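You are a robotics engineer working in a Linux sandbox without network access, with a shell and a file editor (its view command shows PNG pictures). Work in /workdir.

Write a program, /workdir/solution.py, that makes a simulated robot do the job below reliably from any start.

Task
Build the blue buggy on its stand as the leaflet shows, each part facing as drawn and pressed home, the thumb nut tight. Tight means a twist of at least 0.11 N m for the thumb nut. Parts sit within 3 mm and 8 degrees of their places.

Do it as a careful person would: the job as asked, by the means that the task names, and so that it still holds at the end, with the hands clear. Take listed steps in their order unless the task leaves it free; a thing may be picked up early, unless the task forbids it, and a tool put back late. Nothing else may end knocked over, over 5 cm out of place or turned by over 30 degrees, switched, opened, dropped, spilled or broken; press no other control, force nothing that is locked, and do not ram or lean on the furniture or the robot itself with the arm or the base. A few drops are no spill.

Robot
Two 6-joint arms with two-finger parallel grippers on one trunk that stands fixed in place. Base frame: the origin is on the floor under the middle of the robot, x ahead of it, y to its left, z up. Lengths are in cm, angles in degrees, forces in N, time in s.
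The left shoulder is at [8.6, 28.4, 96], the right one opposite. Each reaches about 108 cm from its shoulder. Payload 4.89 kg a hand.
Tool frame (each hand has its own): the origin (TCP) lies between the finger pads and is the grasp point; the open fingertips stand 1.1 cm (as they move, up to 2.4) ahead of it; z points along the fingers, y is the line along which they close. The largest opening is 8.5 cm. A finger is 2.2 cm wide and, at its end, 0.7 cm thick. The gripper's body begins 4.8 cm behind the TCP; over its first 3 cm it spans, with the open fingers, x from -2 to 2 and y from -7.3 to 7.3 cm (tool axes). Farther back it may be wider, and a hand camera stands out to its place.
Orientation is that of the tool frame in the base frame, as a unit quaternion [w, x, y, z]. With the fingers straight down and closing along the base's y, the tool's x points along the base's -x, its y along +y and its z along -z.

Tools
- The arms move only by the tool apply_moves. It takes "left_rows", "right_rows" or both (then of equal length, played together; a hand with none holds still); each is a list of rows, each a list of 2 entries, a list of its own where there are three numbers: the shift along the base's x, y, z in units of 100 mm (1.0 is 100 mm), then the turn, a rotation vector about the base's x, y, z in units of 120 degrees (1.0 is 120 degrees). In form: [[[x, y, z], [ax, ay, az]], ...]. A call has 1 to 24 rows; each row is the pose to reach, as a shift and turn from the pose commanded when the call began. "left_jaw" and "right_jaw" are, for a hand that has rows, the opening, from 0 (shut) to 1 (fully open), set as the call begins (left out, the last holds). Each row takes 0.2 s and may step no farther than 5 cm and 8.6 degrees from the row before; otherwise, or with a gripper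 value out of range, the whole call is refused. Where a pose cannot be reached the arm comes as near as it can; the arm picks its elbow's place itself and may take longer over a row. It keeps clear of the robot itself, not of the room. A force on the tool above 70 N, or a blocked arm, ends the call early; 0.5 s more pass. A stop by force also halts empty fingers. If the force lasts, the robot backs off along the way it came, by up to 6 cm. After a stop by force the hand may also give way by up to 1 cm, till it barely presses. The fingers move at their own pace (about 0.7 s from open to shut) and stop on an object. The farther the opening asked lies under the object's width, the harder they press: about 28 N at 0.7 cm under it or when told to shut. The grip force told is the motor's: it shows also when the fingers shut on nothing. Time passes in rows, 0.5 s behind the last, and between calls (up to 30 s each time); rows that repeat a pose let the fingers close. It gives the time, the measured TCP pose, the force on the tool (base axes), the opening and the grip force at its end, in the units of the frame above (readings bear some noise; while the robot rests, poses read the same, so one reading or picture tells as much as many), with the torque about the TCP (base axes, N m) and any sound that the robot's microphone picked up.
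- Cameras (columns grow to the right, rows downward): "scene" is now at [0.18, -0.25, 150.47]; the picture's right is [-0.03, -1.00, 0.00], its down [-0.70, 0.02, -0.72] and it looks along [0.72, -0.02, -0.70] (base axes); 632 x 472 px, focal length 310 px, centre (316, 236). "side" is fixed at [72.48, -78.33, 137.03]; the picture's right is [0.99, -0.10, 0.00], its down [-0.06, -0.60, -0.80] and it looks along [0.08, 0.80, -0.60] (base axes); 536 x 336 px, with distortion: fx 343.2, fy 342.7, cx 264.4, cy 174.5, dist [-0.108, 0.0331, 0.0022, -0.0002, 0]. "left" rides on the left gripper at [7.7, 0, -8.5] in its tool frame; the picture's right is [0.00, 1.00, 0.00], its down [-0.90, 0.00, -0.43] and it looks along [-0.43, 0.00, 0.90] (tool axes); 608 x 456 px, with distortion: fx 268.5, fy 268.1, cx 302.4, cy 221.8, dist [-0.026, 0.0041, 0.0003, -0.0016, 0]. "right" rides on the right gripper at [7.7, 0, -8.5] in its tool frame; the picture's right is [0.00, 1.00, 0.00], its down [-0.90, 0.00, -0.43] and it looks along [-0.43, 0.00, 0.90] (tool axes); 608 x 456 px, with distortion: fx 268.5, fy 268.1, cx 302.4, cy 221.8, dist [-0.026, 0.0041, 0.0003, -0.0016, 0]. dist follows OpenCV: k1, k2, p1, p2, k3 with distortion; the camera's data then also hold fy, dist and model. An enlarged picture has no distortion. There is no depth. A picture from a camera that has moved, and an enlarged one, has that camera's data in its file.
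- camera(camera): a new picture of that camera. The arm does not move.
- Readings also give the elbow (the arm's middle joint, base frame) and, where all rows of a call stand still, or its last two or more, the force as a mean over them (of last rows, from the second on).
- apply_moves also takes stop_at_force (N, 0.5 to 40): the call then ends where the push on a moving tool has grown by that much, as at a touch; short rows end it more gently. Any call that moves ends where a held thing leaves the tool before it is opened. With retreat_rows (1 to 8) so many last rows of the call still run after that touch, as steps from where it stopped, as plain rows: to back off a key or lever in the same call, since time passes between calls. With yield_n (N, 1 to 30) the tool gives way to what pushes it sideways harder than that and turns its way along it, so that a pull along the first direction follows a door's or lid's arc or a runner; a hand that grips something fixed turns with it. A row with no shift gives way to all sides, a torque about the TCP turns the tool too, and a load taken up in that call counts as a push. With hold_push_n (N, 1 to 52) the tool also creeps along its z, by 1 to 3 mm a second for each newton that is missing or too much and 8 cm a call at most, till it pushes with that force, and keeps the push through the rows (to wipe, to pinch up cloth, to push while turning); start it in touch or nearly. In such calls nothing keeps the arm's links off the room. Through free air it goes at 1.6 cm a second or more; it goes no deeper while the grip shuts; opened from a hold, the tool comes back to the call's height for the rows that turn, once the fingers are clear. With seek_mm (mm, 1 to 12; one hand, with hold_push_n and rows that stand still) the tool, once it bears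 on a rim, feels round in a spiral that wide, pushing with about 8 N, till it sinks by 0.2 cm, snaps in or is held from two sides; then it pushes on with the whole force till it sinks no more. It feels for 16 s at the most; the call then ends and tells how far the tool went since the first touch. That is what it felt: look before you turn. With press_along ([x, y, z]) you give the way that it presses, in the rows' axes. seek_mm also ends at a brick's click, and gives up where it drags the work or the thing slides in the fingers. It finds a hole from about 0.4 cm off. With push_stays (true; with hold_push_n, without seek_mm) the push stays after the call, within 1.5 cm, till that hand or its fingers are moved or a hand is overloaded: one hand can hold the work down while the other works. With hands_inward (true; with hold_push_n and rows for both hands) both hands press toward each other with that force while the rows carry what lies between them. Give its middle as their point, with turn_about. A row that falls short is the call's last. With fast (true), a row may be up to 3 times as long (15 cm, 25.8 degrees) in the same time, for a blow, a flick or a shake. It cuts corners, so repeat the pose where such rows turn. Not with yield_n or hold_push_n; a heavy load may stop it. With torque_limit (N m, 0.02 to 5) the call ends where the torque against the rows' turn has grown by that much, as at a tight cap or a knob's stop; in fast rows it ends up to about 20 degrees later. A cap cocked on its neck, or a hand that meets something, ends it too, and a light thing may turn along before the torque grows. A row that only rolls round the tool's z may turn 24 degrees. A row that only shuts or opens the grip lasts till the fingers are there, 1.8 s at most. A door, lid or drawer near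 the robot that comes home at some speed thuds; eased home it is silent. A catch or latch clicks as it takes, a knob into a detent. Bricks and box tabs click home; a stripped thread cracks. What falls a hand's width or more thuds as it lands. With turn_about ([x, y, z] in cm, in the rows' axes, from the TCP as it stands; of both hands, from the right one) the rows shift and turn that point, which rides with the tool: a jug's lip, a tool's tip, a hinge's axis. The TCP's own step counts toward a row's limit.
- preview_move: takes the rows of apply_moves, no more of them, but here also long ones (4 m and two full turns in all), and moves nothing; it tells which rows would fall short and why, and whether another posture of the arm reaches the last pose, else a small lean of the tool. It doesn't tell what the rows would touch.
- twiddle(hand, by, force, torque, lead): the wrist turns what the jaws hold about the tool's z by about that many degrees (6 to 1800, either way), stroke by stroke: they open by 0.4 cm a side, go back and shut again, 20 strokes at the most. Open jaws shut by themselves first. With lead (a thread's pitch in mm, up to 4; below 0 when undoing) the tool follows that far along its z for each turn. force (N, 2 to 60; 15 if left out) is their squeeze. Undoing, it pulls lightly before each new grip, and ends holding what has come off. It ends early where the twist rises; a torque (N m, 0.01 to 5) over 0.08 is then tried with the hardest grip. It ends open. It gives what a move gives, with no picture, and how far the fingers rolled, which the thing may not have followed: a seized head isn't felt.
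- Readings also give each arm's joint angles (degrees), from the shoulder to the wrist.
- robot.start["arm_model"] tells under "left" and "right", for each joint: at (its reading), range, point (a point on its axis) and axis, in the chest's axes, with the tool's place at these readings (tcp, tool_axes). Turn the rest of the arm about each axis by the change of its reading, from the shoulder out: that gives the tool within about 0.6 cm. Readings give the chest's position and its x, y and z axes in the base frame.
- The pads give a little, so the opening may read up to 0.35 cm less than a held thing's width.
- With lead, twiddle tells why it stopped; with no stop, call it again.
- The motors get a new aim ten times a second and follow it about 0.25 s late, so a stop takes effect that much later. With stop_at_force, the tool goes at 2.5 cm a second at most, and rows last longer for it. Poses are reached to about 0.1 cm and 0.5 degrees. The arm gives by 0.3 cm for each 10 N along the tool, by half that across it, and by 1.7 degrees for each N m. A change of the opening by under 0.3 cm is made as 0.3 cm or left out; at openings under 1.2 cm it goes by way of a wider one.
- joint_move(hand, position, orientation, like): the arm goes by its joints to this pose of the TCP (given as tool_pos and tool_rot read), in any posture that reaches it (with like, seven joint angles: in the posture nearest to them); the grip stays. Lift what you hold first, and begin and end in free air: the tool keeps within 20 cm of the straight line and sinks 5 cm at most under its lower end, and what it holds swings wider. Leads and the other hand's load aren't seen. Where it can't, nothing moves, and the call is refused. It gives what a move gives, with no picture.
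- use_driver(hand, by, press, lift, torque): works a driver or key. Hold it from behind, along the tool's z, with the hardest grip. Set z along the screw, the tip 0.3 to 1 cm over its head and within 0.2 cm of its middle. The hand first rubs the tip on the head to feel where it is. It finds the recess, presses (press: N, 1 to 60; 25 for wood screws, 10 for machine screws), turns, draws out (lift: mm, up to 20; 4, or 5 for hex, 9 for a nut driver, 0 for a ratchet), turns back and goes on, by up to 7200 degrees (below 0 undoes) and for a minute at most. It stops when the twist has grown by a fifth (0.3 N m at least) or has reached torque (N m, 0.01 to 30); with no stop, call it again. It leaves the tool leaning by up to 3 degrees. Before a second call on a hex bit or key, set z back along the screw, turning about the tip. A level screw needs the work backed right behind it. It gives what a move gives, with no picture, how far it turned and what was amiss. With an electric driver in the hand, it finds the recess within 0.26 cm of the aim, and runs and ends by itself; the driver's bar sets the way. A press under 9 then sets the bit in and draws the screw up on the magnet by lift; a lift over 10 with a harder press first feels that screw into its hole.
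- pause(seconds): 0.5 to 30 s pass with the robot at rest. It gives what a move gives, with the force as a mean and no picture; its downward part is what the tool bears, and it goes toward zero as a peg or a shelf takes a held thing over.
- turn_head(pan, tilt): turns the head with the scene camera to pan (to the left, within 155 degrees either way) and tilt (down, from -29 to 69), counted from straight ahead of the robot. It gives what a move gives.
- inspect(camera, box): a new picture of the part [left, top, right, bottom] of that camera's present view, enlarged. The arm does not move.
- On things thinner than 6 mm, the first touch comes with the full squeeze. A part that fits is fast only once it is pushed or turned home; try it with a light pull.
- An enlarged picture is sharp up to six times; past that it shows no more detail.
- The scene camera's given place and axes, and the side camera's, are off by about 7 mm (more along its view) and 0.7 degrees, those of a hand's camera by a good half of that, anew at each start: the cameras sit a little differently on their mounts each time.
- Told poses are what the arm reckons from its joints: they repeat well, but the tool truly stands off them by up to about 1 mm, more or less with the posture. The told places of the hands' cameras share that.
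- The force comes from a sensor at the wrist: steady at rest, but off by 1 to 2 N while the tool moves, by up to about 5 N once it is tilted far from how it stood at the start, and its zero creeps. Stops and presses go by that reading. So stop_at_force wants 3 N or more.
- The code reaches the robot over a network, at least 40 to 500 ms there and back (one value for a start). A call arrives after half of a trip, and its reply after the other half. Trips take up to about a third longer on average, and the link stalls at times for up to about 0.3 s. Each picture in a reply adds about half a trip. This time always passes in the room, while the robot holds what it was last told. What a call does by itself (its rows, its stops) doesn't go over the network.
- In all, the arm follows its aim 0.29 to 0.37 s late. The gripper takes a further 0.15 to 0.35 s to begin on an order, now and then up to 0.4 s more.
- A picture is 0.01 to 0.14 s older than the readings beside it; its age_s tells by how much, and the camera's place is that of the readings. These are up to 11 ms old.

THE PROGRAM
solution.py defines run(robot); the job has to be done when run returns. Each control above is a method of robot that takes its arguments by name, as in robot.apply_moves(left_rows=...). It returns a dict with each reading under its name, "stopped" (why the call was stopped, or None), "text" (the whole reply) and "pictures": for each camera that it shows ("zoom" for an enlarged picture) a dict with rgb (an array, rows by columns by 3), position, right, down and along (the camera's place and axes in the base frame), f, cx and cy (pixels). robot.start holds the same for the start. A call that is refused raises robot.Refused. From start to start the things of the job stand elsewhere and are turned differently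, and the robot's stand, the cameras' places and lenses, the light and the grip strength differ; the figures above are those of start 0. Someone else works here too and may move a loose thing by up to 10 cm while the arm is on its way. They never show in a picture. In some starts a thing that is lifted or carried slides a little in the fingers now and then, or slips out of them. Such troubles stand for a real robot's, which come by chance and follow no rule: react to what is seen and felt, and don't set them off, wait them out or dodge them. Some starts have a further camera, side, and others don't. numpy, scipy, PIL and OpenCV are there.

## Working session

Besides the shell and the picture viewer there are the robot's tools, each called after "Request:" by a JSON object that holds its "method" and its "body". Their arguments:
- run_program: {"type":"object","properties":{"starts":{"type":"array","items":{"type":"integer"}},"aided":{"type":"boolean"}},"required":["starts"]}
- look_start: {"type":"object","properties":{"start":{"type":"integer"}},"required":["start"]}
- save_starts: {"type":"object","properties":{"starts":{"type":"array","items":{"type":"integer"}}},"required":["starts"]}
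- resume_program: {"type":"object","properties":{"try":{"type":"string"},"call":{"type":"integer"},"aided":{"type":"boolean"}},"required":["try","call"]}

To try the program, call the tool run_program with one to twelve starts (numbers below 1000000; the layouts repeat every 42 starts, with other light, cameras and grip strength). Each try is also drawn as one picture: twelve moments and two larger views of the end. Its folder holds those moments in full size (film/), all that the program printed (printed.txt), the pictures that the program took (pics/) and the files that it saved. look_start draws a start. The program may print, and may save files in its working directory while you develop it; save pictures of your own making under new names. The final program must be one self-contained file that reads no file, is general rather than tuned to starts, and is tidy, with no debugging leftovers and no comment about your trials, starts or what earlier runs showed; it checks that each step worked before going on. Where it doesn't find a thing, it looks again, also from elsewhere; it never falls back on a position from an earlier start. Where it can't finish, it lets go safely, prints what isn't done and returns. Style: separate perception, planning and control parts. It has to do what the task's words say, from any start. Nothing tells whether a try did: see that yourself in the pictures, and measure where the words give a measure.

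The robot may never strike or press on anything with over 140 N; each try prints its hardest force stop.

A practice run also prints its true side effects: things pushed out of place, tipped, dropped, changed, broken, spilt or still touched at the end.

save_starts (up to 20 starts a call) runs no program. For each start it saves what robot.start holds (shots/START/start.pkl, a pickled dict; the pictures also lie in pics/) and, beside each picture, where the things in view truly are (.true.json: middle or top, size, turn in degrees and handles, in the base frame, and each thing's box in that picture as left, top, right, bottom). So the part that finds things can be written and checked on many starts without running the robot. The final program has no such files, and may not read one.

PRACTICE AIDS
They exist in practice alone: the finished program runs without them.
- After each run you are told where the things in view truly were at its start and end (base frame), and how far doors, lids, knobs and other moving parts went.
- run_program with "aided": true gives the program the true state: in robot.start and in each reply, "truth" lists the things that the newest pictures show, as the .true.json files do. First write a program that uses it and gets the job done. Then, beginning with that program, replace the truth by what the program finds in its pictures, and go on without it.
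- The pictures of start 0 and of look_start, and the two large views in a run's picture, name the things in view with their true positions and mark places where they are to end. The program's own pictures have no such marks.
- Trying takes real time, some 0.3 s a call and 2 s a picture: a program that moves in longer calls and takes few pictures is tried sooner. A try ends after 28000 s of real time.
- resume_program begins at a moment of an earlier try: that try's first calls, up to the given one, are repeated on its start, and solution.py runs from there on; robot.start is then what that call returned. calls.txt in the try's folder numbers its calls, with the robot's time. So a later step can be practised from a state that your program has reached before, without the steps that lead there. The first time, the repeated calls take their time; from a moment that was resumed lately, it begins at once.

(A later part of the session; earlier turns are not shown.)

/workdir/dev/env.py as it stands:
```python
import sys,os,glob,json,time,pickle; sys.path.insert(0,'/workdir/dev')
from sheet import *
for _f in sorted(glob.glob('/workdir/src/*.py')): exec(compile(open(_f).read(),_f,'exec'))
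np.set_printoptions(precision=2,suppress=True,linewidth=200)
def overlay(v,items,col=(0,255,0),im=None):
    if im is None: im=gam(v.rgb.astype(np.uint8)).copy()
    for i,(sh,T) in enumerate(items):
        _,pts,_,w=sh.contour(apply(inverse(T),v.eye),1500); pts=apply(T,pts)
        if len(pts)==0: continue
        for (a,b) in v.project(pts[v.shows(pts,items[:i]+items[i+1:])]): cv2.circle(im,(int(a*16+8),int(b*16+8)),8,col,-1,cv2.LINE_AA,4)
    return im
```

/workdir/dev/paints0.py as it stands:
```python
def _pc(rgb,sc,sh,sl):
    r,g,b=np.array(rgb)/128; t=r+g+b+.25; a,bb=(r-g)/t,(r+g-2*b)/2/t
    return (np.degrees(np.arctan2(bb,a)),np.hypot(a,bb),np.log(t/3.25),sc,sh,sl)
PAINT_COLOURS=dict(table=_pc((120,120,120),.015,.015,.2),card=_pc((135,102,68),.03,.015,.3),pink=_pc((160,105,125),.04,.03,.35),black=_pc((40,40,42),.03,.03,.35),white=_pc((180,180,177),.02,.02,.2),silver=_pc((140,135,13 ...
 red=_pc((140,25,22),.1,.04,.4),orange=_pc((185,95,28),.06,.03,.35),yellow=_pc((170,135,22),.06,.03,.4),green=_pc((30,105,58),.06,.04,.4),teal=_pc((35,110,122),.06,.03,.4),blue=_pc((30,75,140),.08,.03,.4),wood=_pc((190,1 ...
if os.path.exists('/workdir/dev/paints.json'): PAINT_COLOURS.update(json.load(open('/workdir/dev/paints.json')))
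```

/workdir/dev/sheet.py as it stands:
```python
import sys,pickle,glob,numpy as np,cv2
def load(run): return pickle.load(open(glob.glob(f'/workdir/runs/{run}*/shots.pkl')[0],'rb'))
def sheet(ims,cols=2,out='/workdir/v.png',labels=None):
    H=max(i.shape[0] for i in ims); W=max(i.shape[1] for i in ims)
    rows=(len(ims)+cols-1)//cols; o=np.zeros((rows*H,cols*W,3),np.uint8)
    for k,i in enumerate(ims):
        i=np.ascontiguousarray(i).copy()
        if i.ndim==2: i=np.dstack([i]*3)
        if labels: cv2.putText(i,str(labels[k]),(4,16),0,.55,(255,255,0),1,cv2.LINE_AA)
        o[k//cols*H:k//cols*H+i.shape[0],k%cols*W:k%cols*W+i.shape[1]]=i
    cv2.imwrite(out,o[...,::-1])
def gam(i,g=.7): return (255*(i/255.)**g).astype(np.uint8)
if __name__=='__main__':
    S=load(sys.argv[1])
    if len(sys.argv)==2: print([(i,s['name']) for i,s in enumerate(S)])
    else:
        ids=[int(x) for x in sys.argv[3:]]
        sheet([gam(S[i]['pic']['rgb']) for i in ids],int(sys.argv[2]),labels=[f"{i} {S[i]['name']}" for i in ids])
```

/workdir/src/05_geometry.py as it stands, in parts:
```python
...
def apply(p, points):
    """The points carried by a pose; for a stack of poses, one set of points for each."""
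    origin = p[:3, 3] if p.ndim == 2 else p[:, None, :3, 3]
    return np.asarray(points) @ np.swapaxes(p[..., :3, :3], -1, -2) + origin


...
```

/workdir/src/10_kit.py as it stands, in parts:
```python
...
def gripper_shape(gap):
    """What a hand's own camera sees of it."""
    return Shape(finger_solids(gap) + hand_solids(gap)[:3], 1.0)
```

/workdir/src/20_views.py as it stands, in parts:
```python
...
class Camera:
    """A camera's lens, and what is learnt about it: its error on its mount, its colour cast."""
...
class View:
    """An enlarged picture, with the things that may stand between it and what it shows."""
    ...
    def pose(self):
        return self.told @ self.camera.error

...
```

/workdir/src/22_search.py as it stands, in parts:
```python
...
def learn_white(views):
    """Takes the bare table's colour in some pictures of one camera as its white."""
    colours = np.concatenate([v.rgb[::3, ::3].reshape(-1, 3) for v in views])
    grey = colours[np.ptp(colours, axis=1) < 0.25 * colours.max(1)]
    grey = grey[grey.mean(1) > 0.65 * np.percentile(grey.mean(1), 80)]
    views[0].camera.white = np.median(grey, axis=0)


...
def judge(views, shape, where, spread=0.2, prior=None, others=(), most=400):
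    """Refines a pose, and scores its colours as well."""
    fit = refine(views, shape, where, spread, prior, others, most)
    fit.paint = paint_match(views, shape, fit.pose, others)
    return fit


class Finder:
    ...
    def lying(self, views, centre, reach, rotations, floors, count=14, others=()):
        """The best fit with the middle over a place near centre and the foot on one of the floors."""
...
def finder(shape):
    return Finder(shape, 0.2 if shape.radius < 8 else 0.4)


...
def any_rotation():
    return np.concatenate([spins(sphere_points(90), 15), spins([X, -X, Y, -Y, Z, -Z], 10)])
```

View /workdir/v.png

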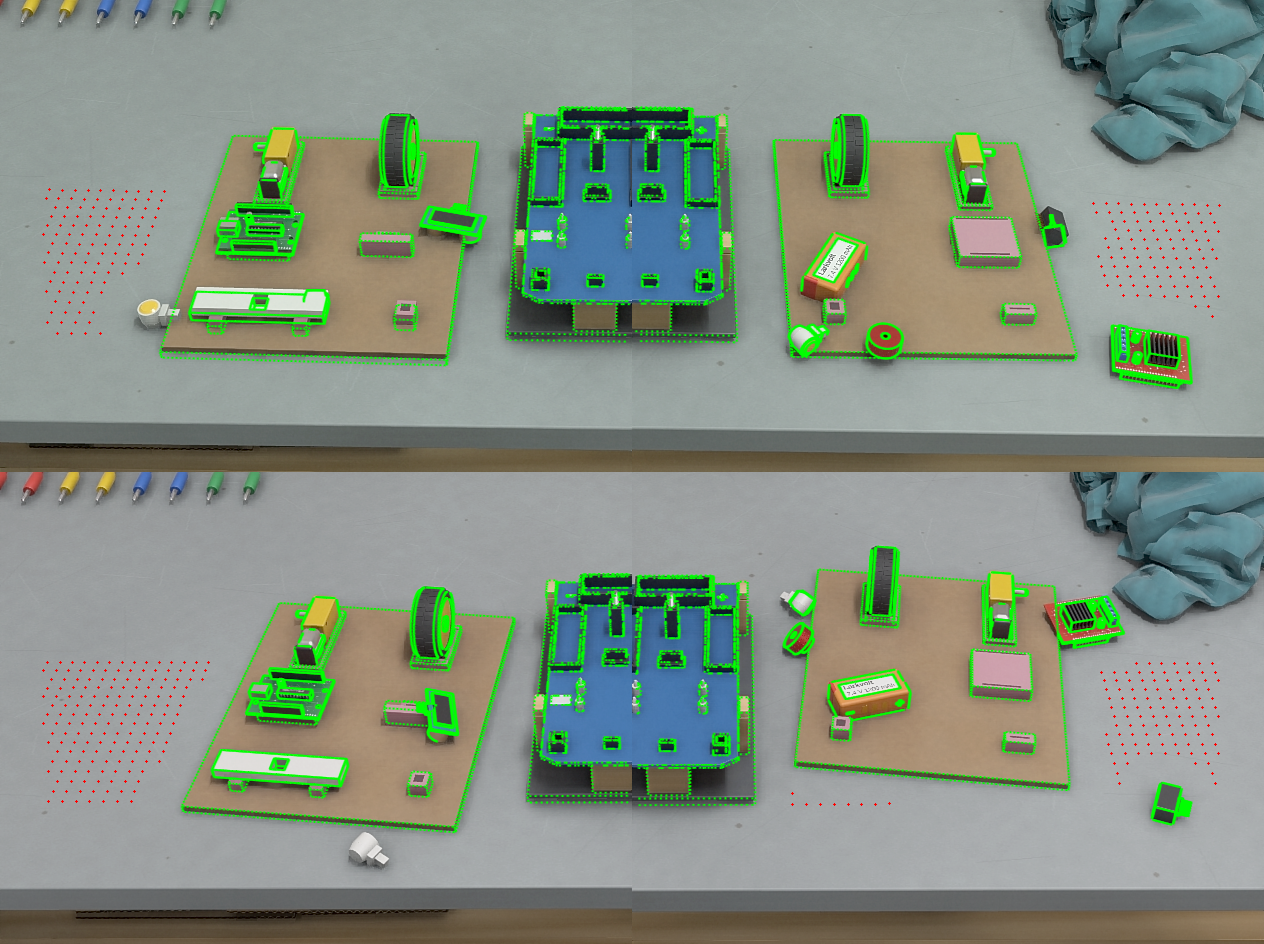

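```bash
cd /workdir && cat > dev/s2.py <<'EOF'
from env import *
import sys
KINDS={'motor':MOTOR,'clamp':CLAMP,'nut':NUT,'wheel':WHEEL,'controller':CONTROLLER,'shield':SHIELD,'pack':BATTERY,'receiver':RECEIVER,'sensor':SENSOR,'lamp':LAMP}
P=pickle.load(open('dev/poses.pkl','rb'))
for run in sys.argv[1:]:
    S=load(run); ch,errs=pickle.load(open(f'dev/cal_{run}.pkl','rb'))
    cams={}
    for s in S:
        if s['hand'] not in cams: cams[s['hand']]=Camera(s['pic']); cams[s['hand']].error=errs.get(s['hand'],np.eye(4)) if isinstance(errs,dict) else None
    V=[View(s['pic'],cams[s['hand']],[(gripper_shape(8.5),pose(*s['tool']))] if 'tool' in s else []) for s in S]
    for h in cams: learn_white([v for v,s in zip(V,S) if s['hand']==h and (s['name'].startswith('ch') or h=='scene')])
    for (r,i),T in P.items():
        if r!=run or isinstance(i,str): continue
        k=KINDS[S[i]['name'].split('_')[0]]; vs=[V[i],V[i+2]]
        f=judge(vs,k.shape,T); out=f'{S[i]["name"]:18s} true {f.edges:.2f}+{f.paint:.2f} |'
        c=apply(T,k.shape.middle)
        for n in('nut','lamp','receiver','sensor'):
            if KINDS[n] is k: continue
            g=finder(KINDS[n].shape).lying(vs,c,1.6,any_rotation(),[74,74.3,74.6,74.9],14)
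            out+=f' {n} {g.edges:.2f}+{g.paint:.2f}'
        print(out,flush=True)
EOF
python3 dev/s2.py 009_start0 010_start6 010_start15 2>&1 | tail -42
```

```text
Traceback (most recent call last):
  File "/workdir/dev/s2.py", line 14, in <module>
    k=KINDS[S[i]['name'].split('_')[0]]; vs=[V[i],V[i+2]]
      ~~~~~^^^^^^^^^^^^^^^^^^^^^^^^^^^^
KeyError: 'scene'
```

```bash
cd /workdir && cat dev/data.py; python3 -c "
import pickle
P=pickle.load(open('dev/poses.pkl','rb')); print(list(P)[:20])"
```

```text
exec(open('/workdir/dev/dims.py').read()); exec(open('/workdir/dev/paints0.py').read()); exec(open('/workdir/src/22_search.py').read())
import time
RUNS=['009_start0','010_start6','010_start9','010_start15','010_start22']
def bundle(fits,T,cams):
    """fits: (view, Fit) found with the cameras' present errors"""
    rel=[(v,inverse(v.pose)@f.pose,v.pose[:3,:3],f.information) for v,f in fits]
    def res(x):
        r=[x[6:].reshape(-1,6)[:,:3].ravel()/.4,x[6:].reshape(-1,6)[:,3:].ravel()/.008]
        for v,L,R,I in rel:
            k=cams.index(v.camera); d=twist_between(twisted(T,x[:6]),v.told@twisted(np.eye(4),x[6+6*k:12+6*k])@L)
            cov=np.linalg.inv(I+1e-3*np.eye(6))+np.diag([.03**2]*3+[.002**2]*3)
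            r.append(np.linalg.solve(np.linalg.cholesky(cov),d))
        return np.concatenate(r)
    s=least_squares(res,np.zeros(6+6*len(cams)),loss='soft_l1',f_scale=2)
    for k,c in enumerate(cams): c.error=twisted(np.eye(4),s.x[6+6*k:12+6*k])
    return twisted(T,s.x[:6]),s
def dataset(run):
    S=load(run); C={h:Camera() for h in('left','right','scene')}
    for s in S: s['v']=View(s['pic'],C[s['hand']])
    for h in C: learn_white([s['v'] for s in S if s['hand']==h and s['name'][:2] in('ch','C','L','R')])
    f=f'/workdir/dev/cal_{run}.pkl'
    if os.path.exists(f):
        T,E=pickle.load(open(f,'rb'))
        for h in C: C[h].error=E[h]
        return S,C,T
    w=np.mean([t['centre'] for t in S[0]['truth'] if 'wheel' in t['name']],0); c=np.array([78.3+5*round((w[0]-86)/5),5*round(w[1]/5),78.7])
    sh=Shape(chassis(loadp('chassis')),.15); F=Finder(sh,.3); fits=[]
    for s in S:
        if s['name'][:3] in('ch_','C'):
            f_=F.find([s['v']],c+sh.middle,2.5 if s['hand']=='scene' else 1.5,np.array([turn(Z,a) for a in(-2,0,2)]),[78.4],3); fits.append((s['v'],f_))
    print([round(f_.edges,2) for _,f_ in fits])
    T,s=bundle(fits,pose(c),list(C.values()))
    print(run,T[:3,3]-c,rotvec(T[:3,:3]),[(C[h].error[:3,3],rotvec(C[h].error[:3,:3])) for h in C],np.abs(s.fun).max().round(1))
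    for v,_ in fits: print('   ',twist_between(T,refine([v],sh,T,.1).pose)*[1,1,1,57,57,57],end='')
    print()
    pickle.dump((T,{h:C[h].error for h in C}),open(f,'wb')); return S,C,T
def groups(S):
    """(name, truth, views)"""
    out=[]; L=[s for s in S if s['hand']!='scene' and s['name'][:2] not in('ch','ca')]
    for i in range(0,len(L),3):
        n=L[i]['name'].split('_')[0]; v=L[i+1]['v']
        t=min([t for t in S[0]['truth'] if t['name'].endswith(n)],key=lambda t:norm(v.project(np.array(t['centre']))-v.size/2))
        out.append(({'pack':'battery'}.get(n,n),t,[s['v'] for s in L[i:i+3]]))
    return out
[('009_start0', 0), ('009_start0', 1), ('009_start0', 2), ('009_start0', 3), ('009_start0', 4), ('009_start0', 5), ('009_start0', 6), ('009_start0', 7), ('009_start0', 8), ('009_start0', 9), ('009_start0', 10), ('009_start0', 11), ('009_start0', 12), ('010_start6', 0), ('010_start6', 1), ('010_start6', 2), ('010_start6', 3), ('010_start6', 4), ('010_start6', 5), ('010_start6', 6)]
```

```bash
cd /workdir && cat >> dev/env.py <<'EOF'
KINDS={'motor':MOTOR,'clamp':CLAMP,'nut':NUT,'wheel':WHEEL,'controller':CONTROLLER,'shield':SHIELD,'pack':BATTERY,'receiver':RECEIVER,'sensor':SENSOR,'lamp':LAMP}
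RUNS=['009_start0','010_start6','010_start9','010_start15','010_start22']
def dataset(run):
    """views, chassis pose, [(name, hand, pose, views)]"""
    S=load(run); ch,errs=pickle.load(open(f'/workdir/dev/cal_{run}.pkl','rb')); P=pickle.load(open('/workdir/dev/poses.pkl','rb')); cams={}
    for s in S:
        if s['hand'] not in cams: cams[s['hand']]=Camera(s['pic']); cams[s['hand']].error=errs[s['hand']]
        s['v']=View(s['pic'],cams[s['hand']],[(gripper_shape(8.5),pose(*s['tool']))] if 'tool' in s else [])
    for h in cams: learn_white([s['v'] for s in S if s['hand']==h and s['name'][:2] in('ch','C','L','R')])
    L=[s for s in S if s['hand']!='scene' and s['name'][:2] not in('ch','ca')]
    return S,ch,[(L[i]['name'].split('_')[0],L[i]['hand'],P[run,i//3],[s['v'] for s in L[i:i+3]]) for i in range(0,len(L),3)],{'left':P[run,'lcard'],'right':P[run,'rcard']}
EOF
cat > dev/s2.py <<'EOF'
from env import *
for run in sys.argv[1:]:
    S,ch,G,cards=dataset(run)
    for name,h,T,vs in G:
        k=KINDS[name]; vs=vs[:2]
        f=judge(vs,k.shape,T); out=f'{name:12s} true {f.edges:.2f}+{f.paint:.2f} |'
        c=apply(T,k.shape.middle)
        for n in('nut','lamp','receiver','sensor'):
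            if KINDS[n] is k: continue
            g=finder(KINDS[n].shape).lying(vs,c,1.6,any_rotation(),[74,74.3,74.6,74.9],14)
            out+=f' {n} {g.edges:.2f}+{g.paint:.2f}'
        print(out,flush=True)
EOF
python3 dev/s2.py 009_start0 010_start15 2>&1 | tail -42
```

```text
motor        true 0.76+0.74 | nut 0.45+0.01 lamp 0.48+0.33 receiver 0.42+0.42 sensor 0.32+0.18
wheel        true 0.60+0.69 | nut 0.33+0.14 lamp 0.38+0.12 receiver 0.33+0.67 sensor 0.32+0.40
lamp         true 0.76+0.66 | nut 0.39+0.00 receiver 0.29+0.40 sensor 0.23+0.08
nut          true 0.83+0.83 | lamp 0.33+0.00 receiver 0.23+0.20 sensor 0.28+0.15
pack         true 0.74+0.86 | nut 0.36+0.22 lamp 0.41+0.71 receiver 0.38+0.58 sensor 0.44+0.00
shield       true 0.72+0.60 | nut 0.59+0.68 lamp 0.51+0.06 receiver 0.61+0.44 sensor 0.46+0.30
receiver     true 0.77+0.73 | nut 0.46+0.07 lamp 0.46+0.00 sensor 0.33+0.34
motor        true 0.71+0.64 | nut 0.46+0.00 lamp 0.44+0.51 receiver 0.37+0.43 sensor 0.35+0.12
clamp        true 0.80+0.73 | nut 0.32+0.00 lamp 0.41+0.72 receiver 0.25+0.44 sensor 0.32+0.03
wheel        true 0.58+0.78 | nut 0.34+0.08 lamp 0.38+0.20 receiver 0.28+0.68 sensor 0.31+0.45
lamp         true 0.70+0.56 | nut 0.38+0.00 receiver 0.32+0.26 sensor 0.27+0.08
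controller   true 0.70+0.62 | nut 0.47+0.05 lamp 0.41+0.35 receiver 0.43+0.31 sensor 0.37+0.20
sensor       true 0.72+0.85 | nut 0.46+0.02 lamp 0.38+0.00 receiver 0.43+0.72
motor        true 0.75+0.73 | nut 0.44+0.01 lamp 0.48+0.34 receiver 0.42+0.40 sensor 0.33+0.18
wheel        true 0.69+0.81 | nut 0.33+0.14 lamp 0.32+0.15 receiver 0.30+0.67 sensor 0.27+0.45
lamp         true 0.74+0.64 | nut 0.37+0.00 receiver 0.29+0.32 sensor 0.28+0.07
nut          true 0.83+0.83 | lamp 0.34+0.00 receiver 0.23+0.26 sensor 0.21+0.22
pack         true 0.73+0.85 | nut 0.35+0.37 lamp 0.38+0.71 receiver 0.42+0.47 sensor 0.38+0.01
shield       true 0.76+0.61 | nut 0.52+0.77 lamp 0.56+0.02 receiver 0.52+0.67 sensor 0.57+0.33
receiver     true 0.79+0.77 | nut 0.40+0.08 lamp 0.37+0.00 sensor 0.33+0.36
motor        true 0.77+0.66 | nut 0.51+0.00 lamp 0.49+0.45 receiver 0.54+0.33 sensor 0.40+0.14
clamp        true 0.84+0.67 | nut 0.41+0.00 lamp 0.43+0.68 receiver 0.25+0.42 sensor 0.33+0.07
wheel        true 0.65+0.81 | nut 0.45+0.07 lamp 0.43+0.21 receiver 0.35+0.64 sensor 0.36+0.49
lamp         true 0.77+0.64 | nut 0.43+0.00 receiver 0.38+0.34 sensor 0.32+0.16
controller   true 0.79+0.64 | nut 0.49+0.11 lamp 0.48+0.34 receiver 0.58+0.25 sensor 0.44+0.23
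sensor       true 0.80+0.76 | nut 0.39+0.10 lamp 0.63+0.07 receiver 0.47+0.35
```

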